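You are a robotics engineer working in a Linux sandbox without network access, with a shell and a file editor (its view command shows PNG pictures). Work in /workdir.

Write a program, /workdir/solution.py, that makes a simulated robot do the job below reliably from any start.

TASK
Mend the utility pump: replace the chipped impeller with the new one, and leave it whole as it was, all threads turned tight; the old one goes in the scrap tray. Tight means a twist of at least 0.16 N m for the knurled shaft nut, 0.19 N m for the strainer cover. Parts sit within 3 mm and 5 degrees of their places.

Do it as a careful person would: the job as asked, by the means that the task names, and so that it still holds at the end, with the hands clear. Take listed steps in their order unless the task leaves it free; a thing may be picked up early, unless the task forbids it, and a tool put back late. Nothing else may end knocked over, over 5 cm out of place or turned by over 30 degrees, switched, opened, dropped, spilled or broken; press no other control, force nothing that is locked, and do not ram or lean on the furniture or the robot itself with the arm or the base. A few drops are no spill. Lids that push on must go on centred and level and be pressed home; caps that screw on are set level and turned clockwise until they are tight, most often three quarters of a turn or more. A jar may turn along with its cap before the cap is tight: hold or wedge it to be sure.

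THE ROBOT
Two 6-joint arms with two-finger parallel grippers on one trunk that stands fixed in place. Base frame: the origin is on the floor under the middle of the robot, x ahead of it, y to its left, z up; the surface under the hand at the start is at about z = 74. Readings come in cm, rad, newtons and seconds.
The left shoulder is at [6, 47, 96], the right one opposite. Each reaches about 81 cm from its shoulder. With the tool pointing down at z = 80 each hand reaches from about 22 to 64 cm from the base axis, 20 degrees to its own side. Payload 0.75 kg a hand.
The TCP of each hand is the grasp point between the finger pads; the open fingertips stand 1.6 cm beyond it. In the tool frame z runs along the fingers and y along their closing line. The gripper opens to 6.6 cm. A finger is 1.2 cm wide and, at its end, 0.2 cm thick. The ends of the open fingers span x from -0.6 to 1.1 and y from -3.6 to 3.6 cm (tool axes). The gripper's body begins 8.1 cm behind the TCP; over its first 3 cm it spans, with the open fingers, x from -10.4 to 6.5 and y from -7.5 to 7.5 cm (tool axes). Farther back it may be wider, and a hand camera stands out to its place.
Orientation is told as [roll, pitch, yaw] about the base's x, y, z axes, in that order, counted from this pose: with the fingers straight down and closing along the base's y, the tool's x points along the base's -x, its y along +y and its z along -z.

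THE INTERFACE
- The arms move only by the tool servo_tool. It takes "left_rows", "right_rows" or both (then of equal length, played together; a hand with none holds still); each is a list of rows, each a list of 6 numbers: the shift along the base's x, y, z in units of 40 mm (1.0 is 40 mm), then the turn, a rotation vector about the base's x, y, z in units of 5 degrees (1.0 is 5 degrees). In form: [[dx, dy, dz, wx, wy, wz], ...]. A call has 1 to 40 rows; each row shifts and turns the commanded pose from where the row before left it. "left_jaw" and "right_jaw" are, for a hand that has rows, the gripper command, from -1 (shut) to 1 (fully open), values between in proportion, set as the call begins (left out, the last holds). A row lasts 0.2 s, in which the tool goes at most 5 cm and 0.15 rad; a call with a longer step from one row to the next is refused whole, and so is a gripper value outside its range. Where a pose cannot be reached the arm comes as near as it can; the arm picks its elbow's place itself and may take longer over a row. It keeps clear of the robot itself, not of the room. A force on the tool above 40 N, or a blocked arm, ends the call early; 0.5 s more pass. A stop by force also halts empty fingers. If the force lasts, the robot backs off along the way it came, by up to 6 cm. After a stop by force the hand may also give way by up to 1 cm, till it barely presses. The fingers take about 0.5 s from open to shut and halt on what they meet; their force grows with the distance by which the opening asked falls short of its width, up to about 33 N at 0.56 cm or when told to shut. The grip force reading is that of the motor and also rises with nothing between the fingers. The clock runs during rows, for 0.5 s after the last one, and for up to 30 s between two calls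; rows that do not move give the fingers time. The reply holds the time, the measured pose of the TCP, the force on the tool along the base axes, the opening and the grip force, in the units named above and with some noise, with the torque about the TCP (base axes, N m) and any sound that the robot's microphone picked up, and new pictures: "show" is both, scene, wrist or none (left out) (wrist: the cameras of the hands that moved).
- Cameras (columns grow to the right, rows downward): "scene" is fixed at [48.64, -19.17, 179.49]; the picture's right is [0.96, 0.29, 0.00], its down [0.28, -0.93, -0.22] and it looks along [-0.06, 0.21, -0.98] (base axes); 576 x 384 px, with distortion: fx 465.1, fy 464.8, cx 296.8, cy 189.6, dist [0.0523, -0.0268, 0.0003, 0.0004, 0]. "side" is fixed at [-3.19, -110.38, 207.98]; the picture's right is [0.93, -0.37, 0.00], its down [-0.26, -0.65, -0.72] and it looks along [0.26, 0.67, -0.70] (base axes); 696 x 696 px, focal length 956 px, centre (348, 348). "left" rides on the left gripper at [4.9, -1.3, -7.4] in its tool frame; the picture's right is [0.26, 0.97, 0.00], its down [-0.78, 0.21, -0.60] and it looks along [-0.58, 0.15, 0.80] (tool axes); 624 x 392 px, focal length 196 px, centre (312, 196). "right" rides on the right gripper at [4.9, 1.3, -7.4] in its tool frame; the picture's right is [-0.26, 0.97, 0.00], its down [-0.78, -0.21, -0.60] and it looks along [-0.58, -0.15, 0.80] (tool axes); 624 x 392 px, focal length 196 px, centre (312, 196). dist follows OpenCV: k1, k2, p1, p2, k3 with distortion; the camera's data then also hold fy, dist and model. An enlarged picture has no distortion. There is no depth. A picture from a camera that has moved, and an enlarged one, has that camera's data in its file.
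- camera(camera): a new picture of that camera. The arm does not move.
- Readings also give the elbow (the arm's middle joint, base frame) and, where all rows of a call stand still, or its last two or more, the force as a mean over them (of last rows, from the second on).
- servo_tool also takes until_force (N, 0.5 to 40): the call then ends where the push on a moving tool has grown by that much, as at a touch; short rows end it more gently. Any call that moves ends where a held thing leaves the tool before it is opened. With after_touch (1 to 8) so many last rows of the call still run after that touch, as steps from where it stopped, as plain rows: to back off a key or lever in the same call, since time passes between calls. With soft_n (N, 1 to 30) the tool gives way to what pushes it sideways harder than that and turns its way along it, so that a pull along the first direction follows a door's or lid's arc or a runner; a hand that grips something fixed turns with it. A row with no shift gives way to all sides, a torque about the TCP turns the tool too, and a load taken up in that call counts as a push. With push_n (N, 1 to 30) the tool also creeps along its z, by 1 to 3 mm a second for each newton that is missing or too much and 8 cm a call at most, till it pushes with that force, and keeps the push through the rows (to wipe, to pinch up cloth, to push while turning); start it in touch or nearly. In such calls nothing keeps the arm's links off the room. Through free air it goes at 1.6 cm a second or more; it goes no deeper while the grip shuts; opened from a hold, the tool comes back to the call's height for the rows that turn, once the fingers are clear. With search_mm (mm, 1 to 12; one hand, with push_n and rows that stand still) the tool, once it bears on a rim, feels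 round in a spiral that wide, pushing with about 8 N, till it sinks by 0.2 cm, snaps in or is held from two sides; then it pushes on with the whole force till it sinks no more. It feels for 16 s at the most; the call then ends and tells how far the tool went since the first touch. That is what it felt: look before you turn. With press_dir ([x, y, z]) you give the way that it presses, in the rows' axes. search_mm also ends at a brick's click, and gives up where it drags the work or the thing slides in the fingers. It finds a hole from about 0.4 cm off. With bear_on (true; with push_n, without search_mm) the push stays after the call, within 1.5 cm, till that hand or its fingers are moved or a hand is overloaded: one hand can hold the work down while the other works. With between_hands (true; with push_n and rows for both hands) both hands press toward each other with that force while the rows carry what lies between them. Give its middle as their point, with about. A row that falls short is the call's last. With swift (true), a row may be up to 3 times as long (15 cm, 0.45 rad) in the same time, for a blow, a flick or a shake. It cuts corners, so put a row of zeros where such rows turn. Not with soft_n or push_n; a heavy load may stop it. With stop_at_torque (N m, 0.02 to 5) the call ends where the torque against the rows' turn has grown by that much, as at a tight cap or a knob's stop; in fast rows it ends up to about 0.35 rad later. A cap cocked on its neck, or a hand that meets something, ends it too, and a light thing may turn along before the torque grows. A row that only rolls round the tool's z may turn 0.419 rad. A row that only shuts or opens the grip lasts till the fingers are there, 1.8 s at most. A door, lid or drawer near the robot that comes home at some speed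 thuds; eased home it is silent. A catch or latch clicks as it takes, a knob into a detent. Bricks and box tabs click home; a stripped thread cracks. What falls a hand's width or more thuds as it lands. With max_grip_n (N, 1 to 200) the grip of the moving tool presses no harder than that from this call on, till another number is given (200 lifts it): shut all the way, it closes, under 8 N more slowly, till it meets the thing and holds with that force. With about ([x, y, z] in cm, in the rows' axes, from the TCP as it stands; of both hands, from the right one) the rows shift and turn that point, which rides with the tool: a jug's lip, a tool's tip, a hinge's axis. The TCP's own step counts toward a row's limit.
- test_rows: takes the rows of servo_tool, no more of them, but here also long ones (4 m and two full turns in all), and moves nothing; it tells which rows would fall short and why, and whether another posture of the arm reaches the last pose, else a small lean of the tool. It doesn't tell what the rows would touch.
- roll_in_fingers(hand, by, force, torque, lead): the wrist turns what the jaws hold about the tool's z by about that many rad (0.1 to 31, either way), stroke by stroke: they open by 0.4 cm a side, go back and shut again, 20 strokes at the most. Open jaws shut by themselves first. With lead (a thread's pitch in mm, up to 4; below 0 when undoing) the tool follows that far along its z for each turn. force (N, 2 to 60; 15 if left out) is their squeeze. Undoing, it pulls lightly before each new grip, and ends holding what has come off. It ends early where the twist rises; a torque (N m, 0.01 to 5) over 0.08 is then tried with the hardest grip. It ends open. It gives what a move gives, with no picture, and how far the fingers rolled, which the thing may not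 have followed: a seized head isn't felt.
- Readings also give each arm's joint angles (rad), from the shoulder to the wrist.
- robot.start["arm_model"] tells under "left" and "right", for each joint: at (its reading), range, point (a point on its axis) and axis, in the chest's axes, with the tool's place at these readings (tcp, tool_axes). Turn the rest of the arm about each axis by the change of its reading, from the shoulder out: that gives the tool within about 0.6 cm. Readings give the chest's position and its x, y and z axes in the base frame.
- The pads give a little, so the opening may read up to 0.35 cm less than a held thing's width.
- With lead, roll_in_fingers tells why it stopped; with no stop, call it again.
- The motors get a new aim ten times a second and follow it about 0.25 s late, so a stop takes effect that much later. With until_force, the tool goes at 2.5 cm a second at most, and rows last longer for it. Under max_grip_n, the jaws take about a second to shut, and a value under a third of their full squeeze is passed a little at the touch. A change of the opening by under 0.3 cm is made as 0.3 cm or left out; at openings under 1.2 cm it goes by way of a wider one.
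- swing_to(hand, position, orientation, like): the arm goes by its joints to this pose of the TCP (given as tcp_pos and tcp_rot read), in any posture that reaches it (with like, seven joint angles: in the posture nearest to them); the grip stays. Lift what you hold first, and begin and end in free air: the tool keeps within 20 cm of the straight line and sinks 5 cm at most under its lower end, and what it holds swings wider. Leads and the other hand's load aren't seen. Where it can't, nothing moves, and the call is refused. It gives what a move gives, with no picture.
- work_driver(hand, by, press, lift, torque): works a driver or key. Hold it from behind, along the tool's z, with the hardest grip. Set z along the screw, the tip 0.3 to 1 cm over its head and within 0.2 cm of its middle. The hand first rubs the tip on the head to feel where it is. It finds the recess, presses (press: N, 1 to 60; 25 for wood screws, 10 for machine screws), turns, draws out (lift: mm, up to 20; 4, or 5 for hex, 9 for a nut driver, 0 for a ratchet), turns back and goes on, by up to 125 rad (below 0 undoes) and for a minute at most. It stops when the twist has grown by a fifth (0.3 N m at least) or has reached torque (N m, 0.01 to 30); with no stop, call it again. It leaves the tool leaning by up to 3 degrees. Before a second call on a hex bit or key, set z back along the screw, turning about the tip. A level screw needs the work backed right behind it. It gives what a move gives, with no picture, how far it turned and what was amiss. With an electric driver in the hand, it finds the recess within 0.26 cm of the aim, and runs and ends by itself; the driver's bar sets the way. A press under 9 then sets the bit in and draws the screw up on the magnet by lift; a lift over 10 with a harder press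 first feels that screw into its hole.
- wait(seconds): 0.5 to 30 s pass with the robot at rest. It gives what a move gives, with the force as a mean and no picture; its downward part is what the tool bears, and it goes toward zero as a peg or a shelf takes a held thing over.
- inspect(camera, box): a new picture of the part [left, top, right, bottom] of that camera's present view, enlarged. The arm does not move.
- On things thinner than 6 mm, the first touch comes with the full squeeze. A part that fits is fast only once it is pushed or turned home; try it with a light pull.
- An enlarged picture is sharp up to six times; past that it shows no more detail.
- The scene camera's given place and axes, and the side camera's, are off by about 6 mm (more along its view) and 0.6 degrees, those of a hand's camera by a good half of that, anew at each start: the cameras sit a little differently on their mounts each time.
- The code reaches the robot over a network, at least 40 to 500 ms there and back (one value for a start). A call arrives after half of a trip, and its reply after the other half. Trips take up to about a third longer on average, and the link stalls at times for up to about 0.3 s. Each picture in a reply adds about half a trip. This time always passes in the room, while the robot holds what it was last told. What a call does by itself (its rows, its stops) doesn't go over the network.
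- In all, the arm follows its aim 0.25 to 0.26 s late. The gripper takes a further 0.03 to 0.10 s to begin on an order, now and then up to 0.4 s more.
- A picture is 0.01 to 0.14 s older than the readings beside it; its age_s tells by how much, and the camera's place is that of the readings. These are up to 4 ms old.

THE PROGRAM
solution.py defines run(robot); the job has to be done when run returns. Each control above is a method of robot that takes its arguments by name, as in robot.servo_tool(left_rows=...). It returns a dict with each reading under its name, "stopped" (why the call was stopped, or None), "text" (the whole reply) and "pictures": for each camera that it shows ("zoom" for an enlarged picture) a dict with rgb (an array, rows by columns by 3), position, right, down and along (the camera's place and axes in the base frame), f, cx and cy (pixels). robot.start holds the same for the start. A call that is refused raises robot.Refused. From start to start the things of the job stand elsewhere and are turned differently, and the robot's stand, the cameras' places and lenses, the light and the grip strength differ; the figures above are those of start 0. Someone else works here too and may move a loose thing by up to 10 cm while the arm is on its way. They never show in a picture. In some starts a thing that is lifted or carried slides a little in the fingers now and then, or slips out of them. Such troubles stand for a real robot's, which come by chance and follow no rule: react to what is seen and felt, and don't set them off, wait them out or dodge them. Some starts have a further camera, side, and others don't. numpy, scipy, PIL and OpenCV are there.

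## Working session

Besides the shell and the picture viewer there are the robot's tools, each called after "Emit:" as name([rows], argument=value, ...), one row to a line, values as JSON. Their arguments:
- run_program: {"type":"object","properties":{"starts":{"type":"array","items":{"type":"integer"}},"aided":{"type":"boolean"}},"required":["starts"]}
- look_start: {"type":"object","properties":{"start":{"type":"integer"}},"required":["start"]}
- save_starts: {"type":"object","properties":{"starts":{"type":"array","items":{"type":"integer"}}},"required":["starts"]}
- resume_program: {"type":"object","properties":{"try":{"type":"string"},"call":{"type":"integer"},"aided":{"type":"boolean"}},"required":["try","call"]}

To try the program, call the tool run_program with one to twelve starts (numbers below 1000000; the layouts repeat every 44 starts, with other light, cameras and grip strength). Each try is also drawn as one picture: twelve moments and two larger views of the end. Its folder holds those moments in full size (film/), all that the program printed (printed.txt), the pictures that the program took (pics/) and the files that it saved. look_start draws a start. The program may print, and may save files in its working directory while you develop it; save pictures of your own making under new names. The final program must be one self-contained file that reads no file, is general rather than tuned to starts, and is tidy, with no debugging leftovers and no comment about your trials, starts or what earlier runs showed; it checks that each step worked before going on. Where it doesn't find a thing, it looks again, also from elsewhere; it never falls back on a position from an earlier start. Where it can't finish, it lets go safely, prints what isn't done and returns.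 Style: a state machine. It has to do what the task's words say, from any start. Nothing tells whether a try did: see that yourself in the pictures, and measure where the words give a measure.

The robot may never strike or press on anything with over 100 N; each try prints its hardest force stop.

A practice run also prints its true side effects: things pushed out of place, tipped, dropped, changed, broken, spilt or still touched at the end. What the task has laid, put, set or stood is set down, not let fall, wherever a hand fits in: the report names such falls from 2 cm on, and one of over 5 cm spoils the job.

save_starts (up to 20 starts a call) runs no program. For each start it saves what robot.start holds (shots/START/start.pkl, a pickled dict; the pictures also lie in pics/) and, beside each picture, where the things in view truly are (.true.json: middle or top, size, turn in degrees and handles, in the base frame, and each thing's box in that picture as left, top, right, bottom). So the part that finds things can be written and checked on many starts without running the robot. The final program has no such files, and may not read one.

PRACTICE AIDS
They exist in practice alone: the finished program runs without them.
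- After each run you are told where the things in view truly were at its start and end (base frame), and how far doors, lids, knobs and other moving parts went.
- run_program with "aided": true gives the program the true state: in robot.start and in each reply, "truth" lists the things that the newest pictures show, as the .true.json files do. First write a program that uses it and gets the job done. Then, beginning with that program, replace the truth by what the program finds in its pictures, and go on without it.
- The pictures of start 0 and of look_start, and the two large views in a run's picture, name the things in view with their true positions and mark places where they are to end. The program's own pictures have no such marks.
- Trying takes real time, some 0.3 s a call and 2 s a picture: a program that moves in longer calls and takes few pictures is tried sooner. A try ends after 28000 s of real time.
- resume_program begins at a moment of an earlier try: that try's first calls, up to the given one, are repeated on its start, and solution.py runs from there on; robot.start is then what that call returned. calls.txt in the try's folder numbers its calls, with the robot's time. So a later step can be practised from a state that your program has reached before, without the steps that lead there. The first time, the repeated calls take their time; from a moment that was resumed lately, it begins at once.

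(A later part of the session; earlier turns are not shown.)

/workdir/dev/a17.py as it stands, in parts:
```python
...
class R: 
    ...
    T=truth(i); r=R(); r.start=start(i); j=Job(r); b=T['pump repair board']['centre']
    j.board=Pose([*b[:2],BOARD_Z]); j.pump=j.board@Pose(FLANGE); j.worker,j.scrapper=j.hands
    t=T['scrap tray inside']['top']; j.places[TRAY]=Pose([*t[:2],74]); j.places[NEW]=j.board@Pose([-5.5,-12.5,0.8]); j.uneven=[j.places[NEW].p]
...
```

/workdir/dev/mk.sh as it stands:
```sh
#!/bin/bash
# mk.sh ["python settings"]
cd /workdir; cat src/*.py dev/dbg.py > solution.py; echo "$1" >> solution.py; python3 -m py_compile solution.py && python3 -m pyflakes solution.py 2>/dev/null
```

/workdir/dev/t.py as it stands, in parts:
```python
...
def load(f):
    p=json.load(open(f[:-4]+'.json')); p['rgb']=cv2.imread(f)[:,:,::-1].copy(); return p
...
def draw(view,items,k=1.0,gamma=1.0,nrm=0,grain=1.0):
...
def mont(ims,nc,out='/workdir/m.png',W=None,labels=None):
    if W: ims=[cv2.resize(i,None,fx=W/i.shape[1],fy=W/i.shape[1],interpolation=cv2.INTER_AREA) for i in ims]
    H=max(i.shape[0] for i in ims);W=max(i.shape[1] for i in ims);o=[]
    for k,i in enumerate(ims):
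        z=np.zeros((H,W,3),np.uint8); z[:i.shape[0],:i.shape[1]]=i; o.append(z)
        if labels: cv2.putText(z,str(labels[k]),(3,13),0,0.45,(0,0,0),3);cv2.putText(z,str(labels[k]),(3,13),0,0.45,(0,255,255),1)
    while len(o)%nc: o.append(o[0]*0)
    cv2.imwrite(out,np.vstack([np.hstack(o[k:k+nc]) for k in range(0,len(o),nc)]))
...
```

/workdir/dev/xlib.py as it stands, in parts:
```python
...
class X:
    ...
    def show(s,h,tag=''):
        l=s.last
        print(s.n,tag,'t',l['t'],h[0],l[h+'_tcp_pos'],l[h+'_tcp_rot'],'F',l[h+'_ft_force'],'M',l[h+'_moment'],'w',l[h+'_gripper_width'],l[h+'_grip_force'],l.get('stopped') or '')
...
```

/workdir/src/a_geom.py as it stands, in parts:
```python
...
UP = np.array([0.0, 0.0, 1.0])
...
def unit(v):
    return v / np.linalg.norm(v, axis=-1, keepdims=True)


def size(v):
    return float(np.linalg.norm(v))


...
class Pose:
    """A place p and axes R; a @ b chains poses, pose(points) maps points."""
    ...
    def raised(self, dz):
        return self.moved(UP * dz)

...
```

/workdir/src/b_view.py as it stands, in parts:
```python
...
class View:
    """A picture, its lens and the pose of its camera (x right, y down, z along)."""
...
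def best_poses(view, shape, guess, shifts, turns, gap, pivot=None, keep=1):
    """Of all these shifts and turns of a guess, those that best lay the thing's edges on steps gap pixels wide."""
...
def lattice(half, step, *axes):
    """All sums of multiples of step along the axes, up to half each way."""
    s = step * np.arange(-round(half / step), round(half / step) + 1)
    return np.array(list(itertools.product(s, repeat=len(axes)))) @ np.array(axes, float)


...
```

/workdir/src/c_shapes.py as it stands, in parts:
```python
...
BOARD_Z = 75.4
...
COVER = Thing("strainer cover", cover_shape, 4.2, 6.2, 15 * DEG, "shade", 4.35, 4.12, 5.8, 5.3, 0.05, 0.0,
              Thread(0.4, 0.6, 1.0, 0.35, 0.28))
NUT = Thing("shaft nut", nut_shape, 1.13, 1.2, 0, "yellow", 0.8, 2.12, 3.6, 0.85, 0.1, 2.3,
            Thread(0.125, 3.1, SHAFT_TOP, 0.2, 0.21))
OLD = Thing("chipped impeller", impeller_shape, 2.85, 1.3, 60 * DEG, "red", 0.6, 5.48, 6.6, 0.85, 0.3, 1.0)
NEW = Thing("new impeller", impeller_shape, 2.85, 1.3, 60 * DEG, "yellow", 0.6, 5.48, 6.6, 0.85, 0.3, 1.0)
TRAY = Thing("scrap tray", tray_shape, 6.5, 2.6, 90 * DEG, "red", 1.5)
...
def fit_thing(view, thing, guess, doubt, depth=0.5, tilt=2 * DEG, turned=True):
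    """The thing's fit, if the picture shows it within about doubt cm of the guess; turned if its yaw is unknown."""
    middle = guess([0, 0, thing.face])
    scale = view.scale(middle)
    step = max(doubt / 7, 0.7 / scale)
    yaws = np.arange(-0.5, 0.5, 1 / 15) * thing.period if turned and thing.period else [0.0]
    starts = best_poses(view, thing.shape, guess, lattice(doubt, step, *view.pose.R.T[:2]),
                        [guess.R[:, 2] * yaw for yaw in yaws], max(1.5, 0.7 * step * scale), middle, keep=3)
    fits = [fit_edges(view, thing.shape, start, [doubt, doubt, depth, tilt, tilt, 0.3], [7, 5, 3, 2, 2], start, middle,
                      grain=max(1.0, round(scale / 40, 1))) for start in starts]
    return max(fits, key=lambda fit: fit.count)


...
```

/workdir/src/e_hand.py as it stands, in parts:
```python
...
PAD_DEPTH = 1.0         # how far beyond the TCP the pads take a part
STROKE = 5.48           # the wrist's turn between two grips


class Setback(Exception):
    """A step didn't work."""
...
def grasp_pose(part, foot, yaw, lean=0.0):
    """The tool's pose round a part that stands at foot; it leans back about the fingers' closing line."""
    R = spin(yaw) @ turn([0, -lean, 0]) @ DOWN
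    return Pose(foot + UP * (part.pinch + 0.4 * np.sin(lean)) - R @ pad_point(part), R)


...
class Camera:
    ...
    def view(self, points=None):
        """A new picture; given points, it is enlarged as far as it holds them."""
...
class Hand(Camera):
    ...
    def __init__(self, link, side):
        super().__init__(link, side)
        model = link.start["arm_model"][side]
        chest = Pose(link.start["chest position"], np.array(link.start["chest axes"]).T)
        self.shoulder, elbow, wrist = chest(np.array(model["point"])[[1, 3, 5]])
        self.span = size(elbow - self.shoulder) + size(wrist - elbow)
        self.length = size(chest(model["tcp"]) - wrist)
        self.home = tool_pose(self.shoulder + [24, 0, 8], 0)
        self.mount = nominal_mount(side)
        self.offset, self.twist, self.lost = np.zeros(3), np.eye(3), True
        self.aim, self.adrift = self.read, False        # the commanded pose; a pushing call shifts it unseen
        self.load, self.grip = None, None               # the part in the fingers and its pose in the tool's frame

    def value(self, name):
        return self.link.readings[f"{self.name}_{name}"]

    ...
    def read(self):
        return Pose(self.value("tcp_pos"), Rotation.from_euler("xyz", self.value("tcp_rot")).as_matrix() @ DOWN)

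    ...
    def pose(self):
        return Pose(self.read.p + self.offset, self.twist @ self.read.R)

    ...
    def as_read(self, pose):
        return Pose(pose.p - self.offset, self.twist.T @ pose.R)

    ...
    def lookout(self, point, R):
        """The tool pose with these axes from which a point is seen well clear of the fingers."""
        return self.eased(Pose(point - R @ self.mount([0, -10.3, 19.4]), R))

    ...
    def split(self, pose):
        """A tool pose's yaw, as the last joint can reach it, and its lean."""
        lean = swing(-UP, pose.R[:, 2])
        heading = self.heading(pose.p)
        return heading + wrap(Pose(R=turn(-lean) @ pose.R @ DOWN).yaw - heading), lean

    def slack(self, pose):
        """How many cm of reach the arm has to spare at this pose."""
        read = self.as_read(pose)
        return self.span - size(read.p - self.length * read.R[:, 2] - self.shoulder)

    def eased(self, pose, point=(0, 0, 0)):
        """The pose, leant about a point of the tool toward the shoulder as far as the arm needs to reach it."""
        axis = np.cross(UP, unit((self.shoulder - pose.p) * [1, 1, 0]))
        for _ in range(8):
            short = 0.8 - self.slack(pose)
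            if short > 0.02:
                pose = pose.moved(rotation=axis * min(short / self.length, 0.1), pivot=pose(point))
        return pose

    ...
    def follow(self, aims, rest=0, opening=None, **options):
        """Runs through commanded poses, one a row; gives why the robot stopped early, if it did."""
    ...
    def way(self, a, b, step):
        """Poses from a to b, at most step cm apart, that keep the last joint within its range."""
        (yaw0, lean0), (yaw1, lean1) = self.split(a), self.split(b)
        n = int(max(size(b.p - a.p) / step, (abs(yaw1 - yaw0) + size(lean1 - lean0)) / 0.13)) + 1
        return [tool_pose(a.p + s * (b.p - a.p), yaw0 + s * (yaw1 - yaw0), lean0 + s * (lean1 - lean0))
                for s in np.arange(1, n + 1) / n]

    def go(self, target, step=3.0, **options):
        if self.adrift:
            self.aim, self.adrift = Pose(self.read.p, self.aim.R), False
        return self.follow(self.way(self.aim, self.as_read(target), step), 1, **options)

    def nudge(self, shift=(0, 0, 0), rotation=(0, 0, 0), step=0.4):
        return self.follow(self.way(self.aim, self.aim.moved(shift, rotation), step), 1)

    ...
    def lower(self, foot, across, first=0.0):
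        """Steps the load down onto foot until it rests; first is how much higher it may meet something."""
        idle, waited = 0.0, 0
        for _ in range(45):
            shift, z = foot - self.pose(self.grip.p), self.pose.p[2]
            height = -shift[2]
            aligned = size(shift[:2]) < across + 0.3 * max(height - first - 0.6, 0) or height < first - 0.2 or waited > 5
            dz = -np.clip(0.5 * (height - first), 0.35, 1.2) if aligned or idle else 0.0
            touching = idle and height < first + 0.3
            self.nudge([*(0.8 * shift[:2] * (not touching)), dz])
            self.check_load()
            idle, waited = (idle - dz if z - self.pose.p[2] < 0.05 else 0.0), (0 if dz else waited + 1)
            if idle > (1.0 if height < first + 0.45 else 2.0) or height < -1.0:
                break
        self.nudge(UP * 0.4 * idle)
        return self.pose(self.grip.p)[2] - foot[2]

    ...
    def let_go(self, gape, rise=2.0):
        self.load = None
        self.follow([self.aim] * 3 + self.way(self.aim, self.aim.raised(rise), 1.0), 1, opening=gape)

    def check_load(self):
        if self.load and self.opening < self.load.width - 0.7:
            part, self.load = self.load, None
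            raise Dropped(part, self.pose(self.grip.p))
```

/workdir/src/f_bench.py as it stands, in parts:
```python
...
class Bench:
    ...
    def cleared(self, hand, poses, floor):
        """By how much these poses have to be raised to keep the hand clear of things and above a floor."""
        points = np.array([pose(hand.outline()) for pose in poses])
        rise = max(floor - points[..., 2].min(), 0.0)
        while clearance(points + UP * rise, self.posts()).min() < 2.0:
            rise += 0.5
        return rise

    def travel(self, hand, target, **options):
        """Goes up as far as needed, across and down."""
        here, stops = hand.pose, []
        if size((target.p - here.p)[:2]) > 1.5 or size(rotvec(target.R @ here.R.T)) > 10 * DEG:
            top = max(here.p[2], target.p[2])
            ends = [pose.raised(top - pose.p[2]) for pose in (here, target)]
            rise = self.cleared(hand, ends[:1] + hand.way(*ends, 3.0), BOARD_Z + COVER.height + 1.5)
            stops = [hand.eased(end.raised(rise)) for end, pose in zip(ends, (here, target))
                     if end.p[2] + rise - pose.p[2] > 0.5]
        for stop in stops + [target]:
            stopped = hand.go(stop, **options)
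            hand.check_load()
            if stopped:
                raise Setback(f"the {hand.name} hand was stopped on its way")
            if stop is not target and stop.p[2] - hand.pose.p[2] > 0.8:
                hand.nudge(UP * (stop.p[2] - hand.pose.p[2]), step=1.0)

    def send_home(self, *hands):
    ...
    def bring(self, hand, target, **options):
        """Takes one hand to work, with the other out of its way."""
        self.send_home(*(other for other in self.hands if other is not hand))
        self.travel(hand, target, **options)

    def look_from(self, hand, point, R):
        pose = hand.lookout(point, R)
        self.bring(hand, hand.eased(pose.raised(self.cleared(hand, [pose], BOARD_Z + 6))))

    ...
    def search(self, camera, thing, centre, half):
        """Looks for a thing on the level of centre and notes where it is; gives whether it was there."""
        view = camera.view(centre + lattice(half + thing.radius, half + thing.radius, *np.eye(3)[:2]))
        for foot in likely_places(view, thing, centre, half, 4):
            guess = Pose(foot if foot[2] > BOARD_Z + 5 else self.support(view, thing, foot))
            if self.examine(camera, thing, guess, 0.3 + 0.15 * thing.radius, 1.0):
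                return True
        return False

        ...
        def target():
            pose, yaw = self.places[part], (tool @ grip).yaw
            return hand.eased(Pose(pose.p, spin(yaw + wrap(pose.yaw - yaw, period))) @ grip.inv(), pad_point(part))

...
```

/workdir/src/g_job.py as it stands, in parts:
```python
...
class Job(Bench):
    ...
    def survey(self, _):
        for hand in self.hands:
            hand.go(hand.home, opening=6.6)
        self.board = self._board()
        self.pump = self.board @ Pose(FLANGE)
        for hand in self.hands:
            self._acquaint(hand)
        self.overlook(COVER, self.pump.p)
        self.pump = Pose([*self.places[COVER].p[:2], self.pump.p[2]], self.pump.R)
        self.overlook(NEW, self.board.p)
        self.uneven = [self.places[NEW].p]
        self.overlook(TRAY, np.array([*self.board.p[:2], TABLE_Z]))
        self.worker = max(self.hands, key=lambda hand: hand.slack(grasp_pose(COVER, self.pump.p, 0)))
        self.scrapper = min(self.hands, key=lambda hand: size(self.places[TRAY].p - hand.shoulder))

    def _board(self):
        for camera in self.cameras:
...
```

```bash
cd /workdir && cat > dev/show.py <<'E'
# show.py run n1 n2 ... : the pictures of these calls with their fits
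exec(open('/workdir/dev/t.py').read())
d=glob.glob(f'/workdir/runs/{sys.argv[1]}*')[0].split('/')[-1]
def calls(run):
    dd=f'/workdir/runs/{run}/'; L=pickle.load(open(dd+'log.pkl','rb'))
    fs=[f for f in sorted(glob.glob(dd+'pics/*.png'),key=lambda f:int(f.split('/')[-1].split('_')[0])) if '/000_' not in f]; E=[e for e in L if e['pics']]
    return {e['n']:(e,f) for e,f in zip(E,fs[len(fs)-len(E):])}
C=calls(d); SH={t.name:t.shape for t in (COVER,NUT,OLD,NEW,TRAY)}; SH['pump']=pump_shape
if __name__=='__main__':
    ims=[];lab=[]
    for n in sys.argv[2:]:
        e,f=C[int(n)]; v=View(load(f),Pose(*e['vpose']) if 'vpose' in e else None)
        ims.append(draw(v,[(SH[x[0]],Pose(x[1],x[2])) for x in e.get('fits',[])],1.0,0.8)); lab.append(n+' '+' '.join('%s %.2f'%(x[0][:9],x[3]) for x in e.get('fits',[])))
    mont(ims,min(3,len(ims)),W=624,labels=lab)
E
python3 dev/show.py 027 263 264 279 290 233 254
```

```text
(no output)
```

View /workdir/m.png

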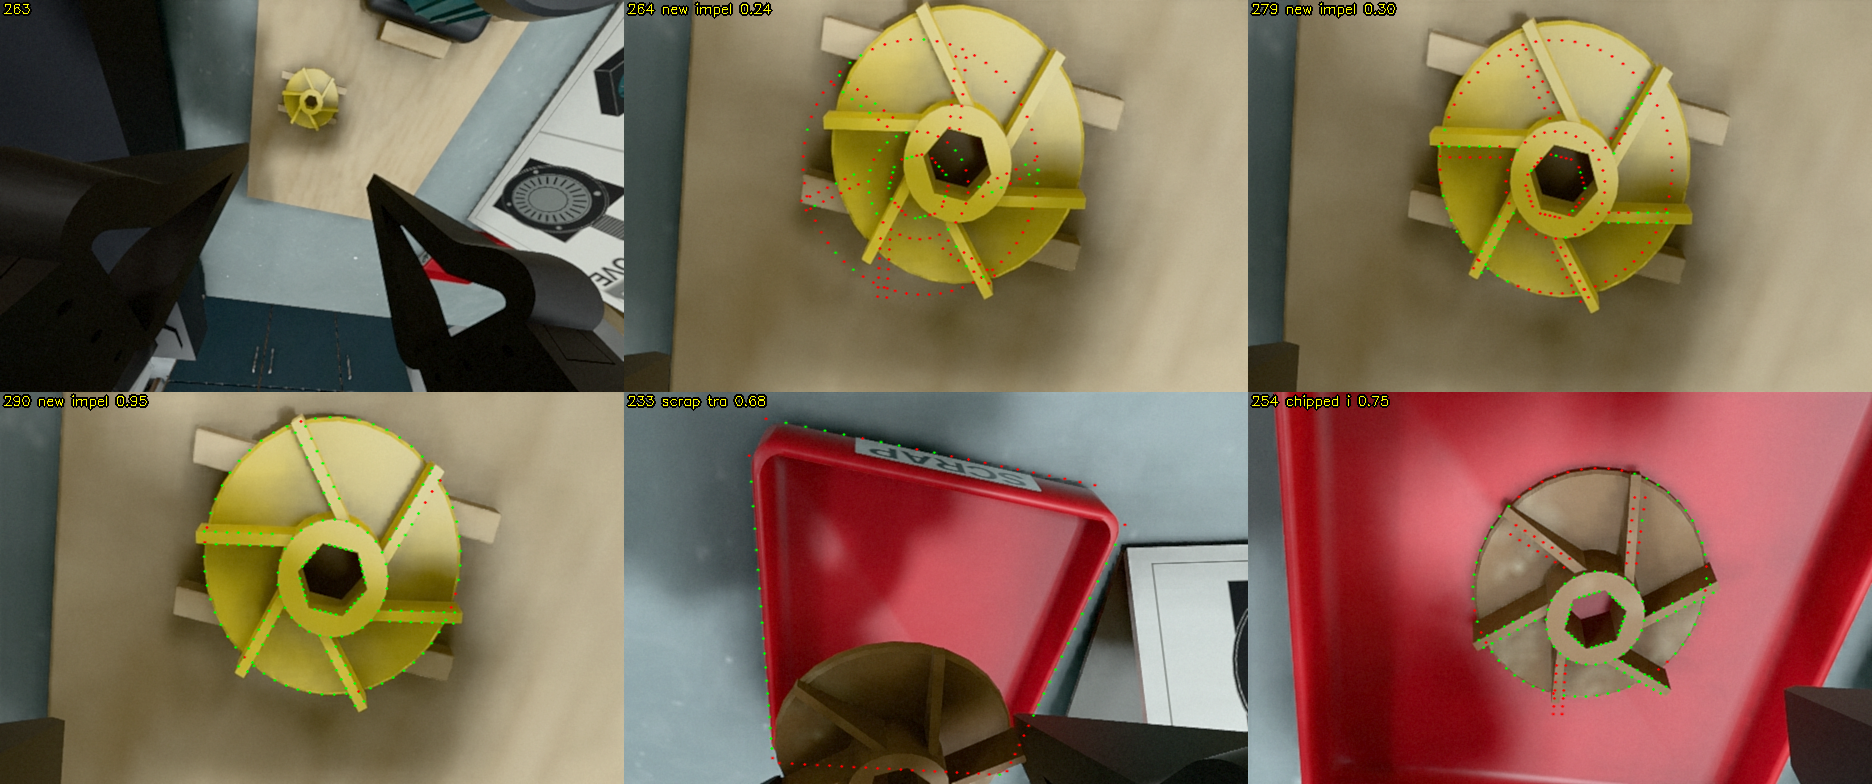

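```bash
cd /workdir && python3 - <<'E'
import re
def sub(f,a,b):
    s=open(f).read(); assert s.count(a)==1,(f,a,s.count(a)); open(f,'w').write(s.replace(a,b))
sub('src/c_shapes.py','''    starts = best_poses(view, thing.shape, guess, lattice(doubt, step, *view.pose.R.T[:2]),
                        [guess.R[:, 2] * yaw for yaw in yaws], max(1.5, 0.7 * step * scale), middle, keep=3)
''','''    ray = middle - view.pose.p
    shifts = lattice(doubt, step, *view.pose.R.T[:2])[:, None] + lattice(depth, 1.3 * step * size(ray) / thing.radius, unit(ray))
    starts = best_poses(view, thing.shape, guess, shifts.reshape(-1, 3), [guess.R[:, 2] * yaw for yaw in yaws],
                        max(1.5, 0.7 * step * scale), middle, keep=3)
''')
H='src/e_hand.py'
sub(H,'''        self.span = size(elbow - self.shoulder) + size(wrist - elbow)
''','''        self.upper_arm, self.forearm = size(elbow - self.shoulder), size(wrist - elbow)
        self.droop = np.arccos(unit(elbow - self.shoulder)[2]) + model["range"][1][1] - model["at"][1] - 0.03
''')
sub(H,'''        """How many cm of reach the arm has to spare at this pose."""
        read = self.as_read(pose)
        return self.span - size(read.p - self.length * read.R[:, 2] - self.shoulder)

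    def eased(self, pose, point=(0, 0, 0)):
''','''        """How many cm of reach the arm has to spare at this pose; the upper arm can droop only so far."""
        read = self.as_read(pose)
        wrist = read.p - self.length * read.R[:, 2] - self.shoulder
        out, up = size(wrist[:2]), wrist[2]
        pitch = min(np.arctan2(out, up), self.droop)
        return self.forearm - np.hypot(out - self.upper_arm * np.sin(pitch), up - self.upper_arm * np.cos(pitch))

    def eased(self, pose, point=(0, 0, 0), spare=0.9):
''')
sub(H,'short = 0.8 - self.slack(pose)','short = spare - self.slack(pose)')
sub(H,'''        return self.eased(Pose(point - R @ self.mount([0, -10.3, 19.4]), R))''','''        return self.eased(Pose(point - R @ self.mount([0, -10.3, 19.4]), R), spare=ROOMY)''')
sub(H,'''STROKE = 5.48           # the wrist's turn between two grips
''','''STROKE = 5.48           # the wrist's turn between two grips
ROOMY = 2.0             # reach to spare on the way from place to place
DEAD_BAND = np.array([0.4, 0.4, 0.7])       # how far from its command a free hand may come to rest
''')
sub(H,'''        if self.adrift:
            self.aim, self.adrift = Pose(self.read.p, self.aim.R), False
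        return self.follow(self.way(self.aim, self.as_read(target), step), 1, **options)
''','''        """Moves through free air, where the measured pose tells about where the command lies."""
        if self.adrift:
            self.aim, self.adrift = Pose(self.read.p, self.aim.R), False
        stopped = self.follow(self.way(self.aim, self.as_read(target), step), 1, **options)
        self.aim = Pose(self.read.p + np.clip(self.aim.p - self.read.p, -DEAD_BAND, DEAD_BAND), self.aim.R)
        return stopped
''')
sub(H,'''        idle, waited = 0.0, 0
        for _ in range(45):
''','''        idle, waited, friction = 0.0, 0, [3.5]
        for _ in range(45):
''')
sub(H,'''            idle, waited = (idle - dz if z - self.pose.p[2] < 0.05 else 0.0), (0 if dz else waited + 1)
            if idle > (1.0 if height < first + 0.45 else 2.0) or height < -1.0:
                break
        self.nudge(UP * 0.4 * idle)
''','''            sunk, force, waited = z - self.pose.p[2], self.value("ft_force")[2], 0 if dz else waited + 1
            if dz and sunk > -0.7 * dz:
                idle, friction = 0.0, friction + [force]
            elif dz:
                idle -= dz + sunk
            if idle > 0.1 and force > np.median(friction) + 5.5 or idle > 2.2 or height < -1.0:
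                break
        self.nudge(UP * 0.3 * idle)
''')
sub(H,'''        self.follow([self.aim] * 3 + self.way(self.aim, self.aim.raised(rise), 1.0), 1, opening=gape)
''','''        if self.adrift:
            self.aim, self.adrift = Pose(self.read.p, self.aim.R), False
        top = self.aim.raised(rise + max(self.read.p[2] - self.aim.p[2], 0))
        self.follow([self.aim] * 3 + self.way(self.aim, top, 1.0), 1, opening=gape)
''')
B='src/f_bench.py'
sub(B,'''            top = max(here.p[2], target.p[2])
            ends = [pose.raised(top - pose.p[2]) for pose in (here, target)]
            rise = self.cleared(hand, ends[:1] + hand.way(*ends, 3.0), BOARD_Z + COVER.height + 1.5)
            stops = [hand.eased(end.raised(rise)) for end, pose in zip(ends, (here, target))
                     if end.p[2] + rise - pose.p[2] > 0.5]
        for stop in stops + [target]:
            stopped = hand.go(stop, **options)
            hand.check_load()
            if stopped:
                raise Setback(f"the {hand.name} hand was stopped on its way")
            if stop is not target and stop.p[2] - hand.pose.p[2] > 0.8:
                hand.nudge(UP * (stop.p[2] - hand.pose.p[2]), step=1.0)
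''','''            low = min(here.p[2], target.p[2])
            ends = [pose.raised(low - pose.p[2]) for pose in (here, target)]
            safe = low + 0.6 + self.cleared(hand, ends[:1] + hand.way(*ends, 3.0), BOARD_Z + COVER.height + 1.5)
            stops = [hand.eased(pose.raised(safe - pose.p[2]), spare=ROOMY) for pose in (here, target) if safe - pose.p[2] > 0.9]
        for stop in stops + [target]:
            for _ in range(2):
                stopped = hand.go(stop, **options)
                hand.check_load()
                if stopped:
                    raise Setback(f"the {hand.name} hand was stopped on its way")
                if size(stop.p - hand.pose.p) < 1.4:
                    break
''')
sub(B,'''        self.bring(hand, hand.eased(pose.raised(self.cleared(hand, [pose], BOARD_Z + 6))))''','''        self.bring(hand, hand.eased(pose.raised(self.cleared(hand, [pose], BOARD_Z + 6)), spare=ROOMY))''')
sub(B,'''0.3 + 0.15 * thing.radius, 1.0):''','''0.3 + 0.15 * thing.radius, 1.3):''')
sub('src/g_job.py','''        self.worker = max(self.hands, key=lambda hand: hand.slack(grasp_pose(COVER, self.pump.p, 0)))
        self.scrapper = min(self.hands, key=lambda hand: size(self.places[TRAY].p - hand.shoulder))
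''','''        self.scrapper = min(self.hands, key=lambda hand: size(self.places[TRAY].p - hand.shoulder))
        self.worker = max(self.hands, key=lambda hand: hand.slack(grasp_pose(COVER, self.pump.p, 0)) + 2 * (hand is self.scrapper))
''')
E
sed -i 's/j.worker,j.scrapper=j.hands$/j.worker,j.scrapper=j.hands; j.worker=j.scrapper if b[1]<2 else j.worker/' dev/a17.py; python3 dev/a17.py | sed -n '1p;2p;5p;12,14p'; dev/mk.sh "RESUME=('027_start0',257)"
```

```text
0 pump [38.5 10. ] lam 20 | [-2. 20.] y0 tilt0 m2.0 y0 | [-8. 12.] y90 tilt0 m2.0 y90 | [ -8. -20.] y-30 tilt7 m2.0 y23 | new m2.0 y-91 lean0 0.3s
1 pump [43.5 10. ] lam 25 | [-2. 22.] y0 tilt0 m2.0 y0 | [-8. 12.] y60 tilt0 m2.0 y60 | [ -8. -20.] y-30 tilt13 m2.0 y-28 | new m1.5 y-31 lean10 0.3s
4 pump [43.5 15. ] lam 20 | [-2. 22.] y-0 tilt0 m2.0 y-0 | [-8. 12.] y30 tilt0 m2.0 y30 | [ -8. -20.] y-30 tilt1 m2.0 y-29 | new m2.0 y-91 lean0 0.3s
11 pump [48.5 15. ] lam 20 | [-2. 22.] y-0 tilt0 m2.0 y-0 | [-8. 12.] y30 tilt0 m2.0 y30 | [ -8. -20.] y-30 tilt7 m2.0 y-20 | new m2.0 y-91 lean0 0.3s
12 pump [38.5  0. ] lam 15 | [  4. -22.] y-0 tilt0 m2.0 y-0 | [ -8. -22.] y-0 tilt0 m2.0 y0 | [-8. 10.] y30 tilt7 m1.1 y30 | new m2.0 y-91 lean0 0.4s
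13 pump [38.5  5. ] lam 15 | [-2. 20.] y0 tilt0 m2.0 y0 | [ 4. 16.] y-0 tilt0 m1.8 y0 | [ -8. -22.] y0 tilt26 m2.0 y-4 | new m1.5 y-91 lean10 0.3s
```

Emit:
resume_program(try="027_start0", call=257, aided=true)

```text
start 0: the program ran to its end; ended at 679 s after 182 calls; force stops 2, the hardest at 46 N; side effects: none; picture: runs/028_start0/film.png
truly, at the start (base frame, cm): new impeller middle [31.0, -2.5, 76.9], turned -90.0 degrees; strainer cover middle [38.5, 10.0, 90.3], turned -90.0 degrees; scrap tray inside top [63.9, -21.5, 74.4], turned -91.0 degrees; utility pump middle [40.0, 10.0, 83.0], turned -90.0 degrees; pump repair board middle [36.5, 10.0, 75.5], turned -90.0 degrees; leaflet middle [65.4, 8.5, 87.3], turned -80.0 degrees
truly, at the end (base frame, cm): new impeller middle [38.6, 9.9, 88.9], turned -36.0 degrees; knurled shaft nut middle [28.6, 22.0, 76.0], turned 107.0 degrees; strainer cover middle [35.2, 30.4, 78.5], turned 40.0 degrees; chipped impeller middle [63.2, -21.2, 75.1], turned 145.0 degrees; scrap tray inside top [63.4, -21.7, 74.4], turned -90.0 degrees; utility pump middle [40.1, 9.9, 83.0], turned -92.0 degrees; pump repair board middle [36.6, 9.9, 75.5], turned -90.0 degrees; leaflet middle [65.4, 8.5, 87.3], turned -80.0 degrees; scrap tray middle [63.4, -21.7, 75.3], turned -90.0 degrees
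[257 t0 r368] fetch new
[292 t433 r397] slip new on
[333 t488 r467] press new home
press new home: the new impeller isn't home yet.
[340 t508 r499] press new home
press new home: the new impeller isn't home yet.
[359 t540 r545] press new home
press new home: the new impeller isn't home yet.
[379 t574 r591] press new home
press new home: the new impeller isn't home yet.
[398 t606 r634] press new home
press new home: the new impeller isn't home yet.
[418 t642 r682] press new home
press new home: the new impeller isn't home yet.
```

```bash
cd /workdir && sed -n 1,125p runs/028_start0/trace.txt | cut -c1-200
```

```text
257 t0 STATE fetch new real 368
258 t392    go [1]  r [ 29.65 -46.79 104.09] y0 [1.2 0.7] F[-0.  0. -4.] Mz-0.04 w6.59 
259 t397    go [1]  l [31.17 -4.33 94.61] y-90 [-3. -2.] F[-8. 17. -3.] Mz0.12 w6.59 
260 t398    go [1]  l [31.26 -4.29 89.95] y-90 [ 1.  -0.1] F[-8. 18. -1.] Mz-0.08 w6.59 
261 t398     fit_board [17  0 16 40] d[ 0.19  0.06 -0.15] [ 0.1 -0.3 -0.1] err[0.4 0.5 0.2]
263 t398     fit_thing new impeller [29.95 -3.74 74.04] y22 t0.5 [ 4  4  6  4  0  2 14 13  9] sh0.27 | [31.0, -2.5, 76.9] [76.2, 77.5] y-90.0 t0
264 t400    go [1]  l [31.3  -4.45 93.14] y-90 [-0.6 -0.9] F[ 1. -1. -5.] Mz0.02 w6.59 
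265 t401    go [1]  l [31.32 -4.55 95.41] y-90 [-1.7 -1.4] F[-5. 11. -4.] Mz0.04 w6.59 
266 t405    go [1]  l [ 30.02  46.56 105.3 ] y-0 [0.5 1.4] F[ 4. -2.  0.] Mz0.08 w6.59 
268 t405     fit_thing new impeller [30.8  -2.43 76.22] y0 t0.4 [14 14 14 14 14 14 53 28 30] sh0.96 | [31.0, -2.5, 76.9] [76.2, 77.5] y-90.0 t0
269 t410    go [1]  l [31.28 -4.2  95.77] y-90 [-2.5 -1.7] F[-8. 17. -4.] Mz0.1 w6.59 
270 t411    go [1]  l [31.27 -4.26 90.68] y-90 [1. 0.] F[-6. 15. -1.] Mz-0.1 w6.59 
271 t411     fit_board [17  0 16 42] d[ 0.03 -0.04 -0.04] [-0.1 -0.2 -0.1] err[0.4 0.5 0.2]
273 t411     fit_thing new impeller [30.9  -2.63 76.35] y1 t0.1 [14 12 14 14 11 13 52 29 30] sh0.93 | [31.0, -2.5, 76.9] [76.2, 77.5] y-90.0 t0
274 t414    go [1]  l [30.69 -2.85 81.92] y-90 [2.3 0.8] F[  7. -14.  -3.] Mz-0.08 w6.59 
276 t416    level [2]  l [30.54 -2.82 81.69] y-90 [0.1 0. ] F[  8. -16.  -3.] Mz0.04 w6.59 
277 t416     fit_thing new impeller [30.92 -2.56 76.33] y-0 t0.2 [13 14 14 14 14 14 45 30 30] sh0.92 | [31.0, -2.5, 76.9] [76.2, 77.5] y-90.0 t0
277 t416    level [0]  l [30.54 -2.82 81.69] y-90 [0.1 0. ] F[  8. -16.  -3.] Mz0.04 w6.59 
283 t423    settle [6] True l [30.93 -2.88 80.2 ] y-91 [-1.3 -0.7] F[-1.  2.  3.] Mz-0.11 w6.59 
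284 t423     fit_thing new impeller [30.91 -2.55 76.34] y-0 t0.2 [14 14 14 14 14 14 47 30 30] sh0.94 | [31.0, -2.5, 76.9] [76.2, 77.5] y-90.0 t0
284 t423    level [0]  l [30.93 -2.88 80.2 ] y-91 [-1.3 -0.7] F[-1.  2.  3.] Mz-0.11 w6.59 
289 t430    settle [5] True l [30.9  -2.81 78.09] y-90 [-1.1 -0.5] F[-6. 14.  2.] Mz-0.07 w6.59 
290 t431    grab [1] True l [30.9  -2.85 78.09] y-90 [-1.2 -0.4] F[-1.  2.  3.] Mz0.07 w5.48 | [31.0, -2.5, 76.9] [76.2, 77.6] y-90.0 t0
292 t433     fit_thing new impeller [30.69 -2.07 78.57] y-0 t2.4 [11 14 10 11 14 13 38 29 30] sh0.85 | [30.8, -2.0, 79.1] [78.3, 79.9] y-90.0 t2
292 t433    _well_held [0] True  
292 t433 STATE slip new on real 397
293 t436    go [1]  l [30.84 -2.55 95.6 ] y-90 [2.3 0.8] F[-8. 17. -4.] Mz0.1 w5.48 | [30.9, -2.1, 94.4] [93.5, 95.3] y-91.0 t4
294 t438    go [1]  l [38.24  9.51 95.  ] y-30 [2.2 0. ] F[  9. -12.   0.] Mz-0.09 w5.48 | [37.9, 9.7, 93.7] [92.9, 94.5] y-30.0 t2
295 t439    go [1]  l [38.19  9.58 94.07] y-30 [ 2.  -0.2] F[  7. -10.   0.] Mz-0.06 w5.48 | [37.8, 9.7, 92.7] [92.0, 93.5] y-30.0 t2
296 t439     fit_board [19 18 11 26] d[0.42 0.3  0.13] [ 0.7  0.  -0.4] err[0.4 0.4 0.1]
297 t439     fit_thing new impeller [37.5   9.75 92.22] y61 t2.3 [ 8 14 14 10  9 13 33 29 27] sh0.79 | [37.8, 9.7, 92.7] [92.0, 93.5] y-30.0 t2
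298 t441    level [1]  l [37.73  9.53 93.64] y-29 [ 0.1 -1.4] F[ 10. -12.  -0.] Mz-0.09 w5.48 | [37.9, 9.7, 92.4] [91.7, 93.1] y-30.0 t0
299 t441     fit_thing new impeller [37.53  9.71 91.88] y61 t0.6 [ 8 13 14 10 10 12 32 28 29] sh0.78 | [37.9, 9.7, 92.4] [91.7, 93.1] y-30.0 t0
299 t441     fit_pump [38.02 10.09 87.24] y0 t0.0 [50 17] sh0.89 [0.01 0.01 0.02]
299 t441    level [0]  l [37.73  9.53 93.64] y-29 [ 0.1 -1.4] F[ 10. -12.  -0.] Mz-0.09 w5.48 | [37.9, 9.7, 92.4] [91.7, 93.1] y-30.0 t0
309 t452    settle [10] True l [38.25  9.94 92.87] y-29 [-0.6 -1.9] F[-1.  3.  0.] Mz-0.09 w5.48 | [38.4, 10.1, 91.6] [90.9, 92.4] y-29.0 t1
310 t452     fit_thing new impeller [38.03 10.11 91.14] y61 t0.3 [ 8 14 14 12  9 12 32 27 30] sh0.79 | [38.4, 10.1, 91.6] [90.9, 92.4] y-29.0 t1
310 t452     fit_pump [38.04 10.1  87.23] y0 t0.0 [55 14] sh0.93 [0.01 0.01 0.02]
310 t452    level [0]  l [38.25  9.94 92.87] y-29 [-0.6 -1.9] F[-1.  3.  0.] Mz-0.09 w5.48 | [38.4, 10.1, 91.6] [90.9, 92.4] y-29.0 t1
318 t462    settle [8] True l [38.2   9.95 91.72] y-29 [-0.5 -1.7] F[-7.  9. -0.] Mz0.06 w5.48 | [38.3, 10.1, 90.5] [89.7, 91.2] y-29.0 t1
319 t462     fit_thing new impeller [37.97 10.12 90.  ] y61 t0.3 [10 14 14 13 10  9 26 28 30] sh0.78 | [38.3, 10.1, 90.5] [89.7, 91.2] y-29.0 t1
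319 t462     fit_pump [38.04 10.12 87.22] y1 t0.1 [54 11] sh0.89 [0.01 0.01 0.02]
324 t468    lower [5] 0.34 l [38.43  9.7  91.33] y-29 [-1.1 -2.2] F[ 2. -4.  8.] Mz0.07 w5.48 | [38.6, 9.8, 90.1] [89.4, 90.8] y-29.0 t1
325 t468     fit_thing new impeller [38.21  9.86 89.61] y61 t0.6 [10 14 14 13  8 12 22 30 30] sh0.77 | [38.6, 9.8, 90.1] [89.4, 90.8] y-29.0 t1
325 t468     fit_pump [38.03 10.11 87.21] y1 t0.1 [55 16] sh0.93 [0.01 0.01 0.02]
325 t468    _offer [33] [ 0.17 -0.26  2.4 ] y61 t0.6  
326 t473    wiggle [1]  l [38.43  9.73 91.34] y-29 [-1.4 -2.4] F[0. 0. 5.] Mz-0.06 w5.48 | [38.6, 9.9, 90.1] [89.4, 90.8] y-30.0 t1
327 t473     fit_thing new impeller [38.21  9.88 89.64] y61 t0.8 [ 9 13 14 12 10 10 42 29 29] sh0.85 | [38.6, 9.9, 90.1] [89.4, 90.8] y-30.0 t1
327 t473     fit_pump [38.03 10.12 87.22] y0 t0.1 [54 17] sh0.93 [0.01 0.01 0.02]
328 t478    wiggle [1]  l [38.5   9.79 91.29] y-29 [-1.4 -2.3] F[-3.  5.  4.] Mz-0.11 w5.48 | [38.6, 10.0, 90.0] [89.2, 90.9] y-30.0 t3
329 t478     fit_thing new impeller [38.25  9.97 89.57] y60 t3.8 [ 9 13 14 10 10 10 15 28 29] sh0.70 | [38.6, 10.0, 90.0] [89.2, 90.9] y-30.0 t3
329 t478     fit_pump [38.05 10.09 87.23] y0 t0.1 [57 14] sh0.92 [0.01 0.01 0.02]
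330 t483    wiggle [1]  l [38.36  9.9  90.64] y-29 [-1.2 -2. ] F[-5.  7.  4.] Mz-0.12 w5.48 | [38.5, 10.1, 89.4] [88.6, 90.3] y-30.0 t4
331 t483     fit_thing new impeller [38.06 10.1  88.99] y61 t4.4 [ 9 13 13 10 13 12 36 26 25] sh0.80 | [38.5, 10.1, 89.4] [88.6, 90.3] y-30.0 t4
331 t483     fit_pump [38.04 10.11 87.19] y1 t0.1 [59 12] sh0.91 [0.01 0.01 0.01]
332 t488    wiggle [1]  l [38.37  9.86 90.33] y-29 [-1.2 -2.2] F[-5.  7.  6.] Mz-0.09 w5.48 | [38.4, 10.1, 89.1] [88.4, 89.9] y-30.0 t2
333 t488     fit_thing new impeller [38.09 10.05 88.7 ] y60 t1.5 [10 13 14 10 13 12 40 26 19] sh0.81 | [38.4, 10.1, 89.1] [88.4, 89.9] y-30.0 t2
333 t488     fit_pump [38.06 10.08 87.2 ] y1 t0.1 [61 11] sh0.90 [0.01 0.01 0.01]
333 t488 STATE press new home real 467
334 t493    wiggle [1]  l [38.4   9.84 90.08] y-29 [-1.4 -2.4] F[-5.  6.  9.] Mz-0.15 w5.48 | [38.5, 10.1, 88.9] [88.2, 89.6] y-30.0 t0
335 t497    wiggle [1]  l [38.47  9.81 89.95] y-30 [-1.5 -2.8] F[-6.  8. 10.] Mz-0.23 w5.44 | [38.5, 10.0, 88.9] [88.2, 89.6] y-32.0 t0
336 t501    wiggle [1]  l [38.61  9.74 89.96] y-29 [-1.7 -3.2] F[-2.  2. 15.] Mz0.07 w5.37 | [38.4, 10.0, 88.9] [88.2, 89.6] y-36.0 t0
337 t505    wiggle [1]  l [38.8   9.66 89.99] y-29 [-2.5 -3.3] F[-4.  7. 15.] Mz-0.1 w5.25 | [38.5, 10.0, 88.9] [88.2, 89.6] y-37.0 t0
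339 t508    let_go [1]  l [38.06 10.03 90.74] y-30 [ 0. -1.] F[-2.  3. -4.] Mz-0.07 w6.55 
340 t508     fit_thing new impeller [38.18  9.97 88.43] y-7 t0.3 [12 11 13 12 14 13 48 27 19] sh0.83 | [38.5, 10.0, 88.9] [88.2, 89.5] y-37.0 t0
340 t508     fit_pump [38.15  9.98 87.2 ] y-1 t0.1 [69 16] sh0.83 [0.01 0.01 0.01]
340 t508 STATE press new home real 499
341 t510    go [1]  l [37.76 10.08 92.39] y-30 [1.3 1. ] F[-8.  9. -2.] Mz0.04 w6.55 
342 t511    go [1]  l [37.89 10.02 93.07] y-30 [1.4 1. ] F[-8.  9. -1.] Mz0.1 w6.55 
343 t511     fit_board [25 18 13 23] d[ 0.05  0.   -0.03] [-0.  -0.  -0.1] err[0.2 0.4 0.1]
344 t512    level [1]  l [38.01  9.81 92.7 ] y-30 [0.7 0.4] F[ 5. -9.  1.] Mz0.08 w6.55 
345 t512     fit_thing new impeller [38.14  9.96 88.46] y-7 t0.3 [13 14 13 10 14 14 51 25 23] sh0.87 | [38.5, 10.0, 88.9] [88.2, 89.5] y-37.0 t0
345 t512     fit_pump [38.12  9.97 87.25] y-1 t0.1 [75 28] sh0.88 [0.01 0.01 0.01]
346 t514    roll [1]  l [37.9   9.96 92.66] y-37 [0.9 0.8] F[-3.  3. -2.] Mz0.08 w6.55 
347 t514     fit_thing new impeller [38.15  9.99 88.45] y-7 t0.3 [13 13 13 12 14 13 49 27 22] sh0.86 | [38.5, 10.0, 88.9] [88.2, 89.5] y-37.0 t0
347 t514     fit_pump [38.12 10.01 87.22] y-1 t0.1 [73 27] sh0.88 [0.01 0.01 0.01]
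347 t514    level [0]  l [37.9   9.96 92.66] y-37 [0.9 0.8] F[-3.  3. -2.] Mz0.08 w6.55 
351 t519    settle [4] True l [38.43  9.87 90.29] y-37 [-0.2 -0.3] F[-1.  1.  3.] Mz-0.02 w6.55 
352 t521    grab [1] True l [38.35  9.82 90.25] y-37 [-0.1 -0. ] F[-5.  6.  2.] Mz0.01 w5.48 | [38.5, 10.0, 88.9] [88.2, 89.6] y-38.0 t0
353 t525    wiggle [1]  l [38.49  9.68 90.08] y-38 [-0.7 -0.6] F[-3.  4.  9.] Mz-0.22 w5.48 | [38.5, 10.0, 88.9] [88.2, 89.5] y-35.0 t0
354 t529    wiggle [1]  l [38.52  9.64 89.94] y-38 [-0.9 -1. ] F[-5.  7. 11.] Mz-0.26 w5.48 | [38.5, 10.0, 88.9] [88.2, 89.5] y-35.0 t0
355 t533    wiggle [1]  l [38.53  9.62 89.93] y-38 [-0.9 -1.3] F[-5.  5. 15.] Mz-0.25 w5.48 | [38.5, 10.0, 88.9] [88.2, 89.6] y-35.0 t0
356 t537    wiggle [1]  l [38.54  9.62 89.92] y-38 [-0.8 -1.3] F[-2.  6. 17.] Mz-0.33 w5.48 | [38.5, 10.0, 88.9] [88.2, 89.6] y-35.0 t0
358 t540    let_go [1]  l [38.16  9.9  90.81] y-38 [0.7 0.6] F[-4.  4. -3.] Mz-0.07 w6.59 
359 t540     fit_thing new impeller [38.17  9.97 88.42] y-4 t0.3 [14 14 14 10 14 11 50 23 19] sh0.83 | [38.6, 10.0, 88.9] [88.2, 89.6] y-35.0 t0
359 t540     fit_pump [38.14  9.98 87.19] y-1 t0.1 [67 15] sh0.82 [0.01 0.01 0.01]
359 t540 STATE press new home real 545
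360 t542    go [1]  l [38.1  10.08 91.92] y-38 [1.8 1.3] F[-5.  5. -2.] Mz0.11 w6.59 
361 t543    go [1]  l [38.17 10.01 92.77] y-38 [1.9 1.5] F[-4.  3. -3.] Mz0.09 w6.59 
362 t543     fit_board [27 18 18 13] d[-0.01 -0.01  0.02] [-0.   0.1  0. ] err[0.2 0.4 0.1]
364 t545    level [2]  l [38.2   9.88 92.65] y-38 [-0.1 -0. ] F[  9. -11.  -1.] Mz0.08 w6.59 
365 t545     fit_thing new impeller [38.18  9.99 88.44] y-4 t0.3 [13 12 13 12 14 13 49 27 22] sh0.86 | [38.6, 10.0, 88.9] [88.2, 89.6] y-35.0 t0
365 t545     fit_pump [38.14 10.01 87.22] y-1 t0.1 [76 28] sh0.89 [0.01 0.01 0.01]
366 t547    roll [1]  l [38.24  9.93 92.68] y-36 [ 0.1 -0.2] F[ 7. -8. -1.] Mz-0.07 w6.59 
367 t547     fit_thing new impeller [38.16  9.96 88.45] y-4 t0.3 [11 13 14 12 14 13 50 27 20] sh0.85 | [38.6, 10.0, 88.9] [88.2, 89.6] y-35.0 t0
367 t547     fit_pump [38.13  9.98 87.23] y-1 t0.1 [78 31] sh0.92 [0.01 0.01 0.01]
367 t547    level [0]  l [38.24  9.93 92.68] y-36 [ 0.1 -0.2] F[ 7. -8. -1.] Mz-0.07 w6.59 
371 t553    settle [4] True l [38.37  9.81 90.3 ] y-35 [-1.  -0.9] F[-0. -2.  4.] Mz-0.02 w6.59 
372 t554    grab [1] True l [38.38  9.8  90.26] y-36 [-1.1 -0.9] F[ 3. -5.  8.] Mz-0.12 w5.48 | [38.6, 10.0, 88.9] [88.2, 89.5] y-35.0 t0
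373 t558    wiggle [1]  l [38.4   9.78 90.15] y-36 [-1.8 -1.3] F[-3.  3. 11.] Mz-0.24 w5.48 | [38.6, 10.0, 88.9] [88.2, 89.5] y-35.0 t0
374 t562    wiggle [1]  l [38.48  9.74 89.99] y-36 [-2.  -1.6] F[-5.  7. 10.] Mz-0.23 w5.48 | [38.6, 9.9, 88.9] [88.2, 89.5] y-35.0 t0
375 t566    wiggle [1]  l [38.5   9.71 89.98] y-36 [-2.  -1.8] F[-6.  8. 14.] Mz-0.21 w5.48 | [38.6, 9.9, 88.9] [88.2, 89.6] y-35.0 t0
376 t570    wiggle [1]  l [38.51  9.71 89.98] y-36 [-2.1 -1.9] F[-8.  8. 15.] Mz-0.19 w5.48 | [38.6, 9.9, 88.9] [88.2, 89.6] y-35.0 t0
378 t574    let_go [1]  l [38.18 10.18 90.78] y-35 [ 0.1 -0.3] F[-2.  2. -4.] Mz0.06 w6.59 
379 t574     fit_thing new impeller [38.18  9.98 88.45] y-5 t0.3 [14 13 13 10 14 13 49 25 20] sh0.84 | [38.6, 9.9, 88.9] [88.2, 89.6] y-35.0 t0
379 t574     fit_pump [38.15 10.   87.21] y-1 t0.1 [70 16] sh0.87 [0.01 0.01 0.01]
379 t574 STATE press new home real 591
380 t575    go [1]  l [38.12 10.25 92.5 ] y-35 [1.3 1. ] F[-8.  9. -1.] Mz0.09 w6.59 
381 t576    go [1]  l [38.14 10.24 92.94] y-35 [1.5 1.2] F[-6.  7. -2.] Mz0.12 w6.59 
382 t576     fit_board [25 18 17 17] d[ 0.02  0.02 -0.01] [ 0.   0.1 -0.1] err[0.2 0.4 0.1]
383 t578    level [1]  l [38.2  10.   92.56] y-35 [0.7 0.5] F[ 6. -8.  0.] Mz0.06 w6.59 
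384 t578     fit_thing new impeller [38.14  9.97 88.46] y-5 t0.4 [12 13 13 11 14 13 50 26 21] sh0.85 | [38.6, 9.9, 88.9] [88.2, 89.6] y-35.0 t0
384 t578     fit_pump [38.11  9.99 87.24] y-1 t0.1 [75 30] sh0.90 [0.01 0.01 0.01]
385 t579    roll [1]  l [38.2  10.03 92.42] y-36 [0.7 0.5] F[ 5. -6. -2.] Mz0.08 w6.59 
386 t579     fit_thing new impeller [38.15  9.94 88.45] y-5 t0.4 [13 12 13 10 14 13 49 28 19] sh0.84 | [38.6, 9.9, 88.9] [88.2, 89.6] y-35.0 t0
386 t579     fit_pump [38.12  9.96 87.23] y-1 t0.1 [76 28] sh0.90 [0.01 0.01 0.01]
386 t579    level [0]  l [38.2  10.03 92.42] y-36 [0.7 0.5] F[ 5. -6. -2.] Mz0.08 w6.59 
390 t585    settle [4] True l [38.39  9.85 90.24] y-36 [-0.  -0.1] F[ 3. -3.  2.] Mz-0.05 w6.59 
391 t586    grab [1] True l [38.34  9.77 90.19] y-36 [ 0.1 -0.1] F[ 5. -5.  4.] Mz-0.02 w5.48 | [38.6, 10.0, 88.9] [88.2, 89.6] y-35.0 t0
392 t590    wiggle [1]  l [38.37  9.74 90.09] y-36 [-0.9 -0.6] F[-5.  7.  7.] Mz-0.2 w5.48 | [38.6, 9.9, 88.9] [88.2, 89.5] y-35.0 t0
393 t594    wiggle [1]  l [38.45  9.7  89.92] y-36 [-1.  -1.1] F[ 1. -1. 14.] Mz-0.26 w5.48 | [38.6, 9.9, 88.9] [88.2, 89.5] y-35.0 t0
394 t598    wiggle [1]  l [38.46  9.68 89.91] y-36 [-0.9 -1.6] F[-7.  8. 16.] Mz-0.25 w5.48 | [38.6, 9.9, 88.9] [88.2, 89.6] y-36.0 t0
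395 t602    wiggle [1]  l [38.46  9.68 89.91] y-36 [-0.9 -1.7] F[-6.  8. 16.] Mz-0.28 w5.48 | [38.6, 9.9, 88.9] [88.2, 89.6] y-36.0 t0
397 t606    let_go [1]  l [37.87  9.84 90.82] y-36 [1.1 0.7] F[-3.  3. -4.] Mz0.03 w6.59 
398 t606     fit_thing new impeller [38.16  9.95 88.42] y-5 t0.5 [14 14 13 11 14 13 49 27 21] sh0.86 | [38.6, 9.9, 88.9] [88.2, 89.6] y-36.0 t0
```

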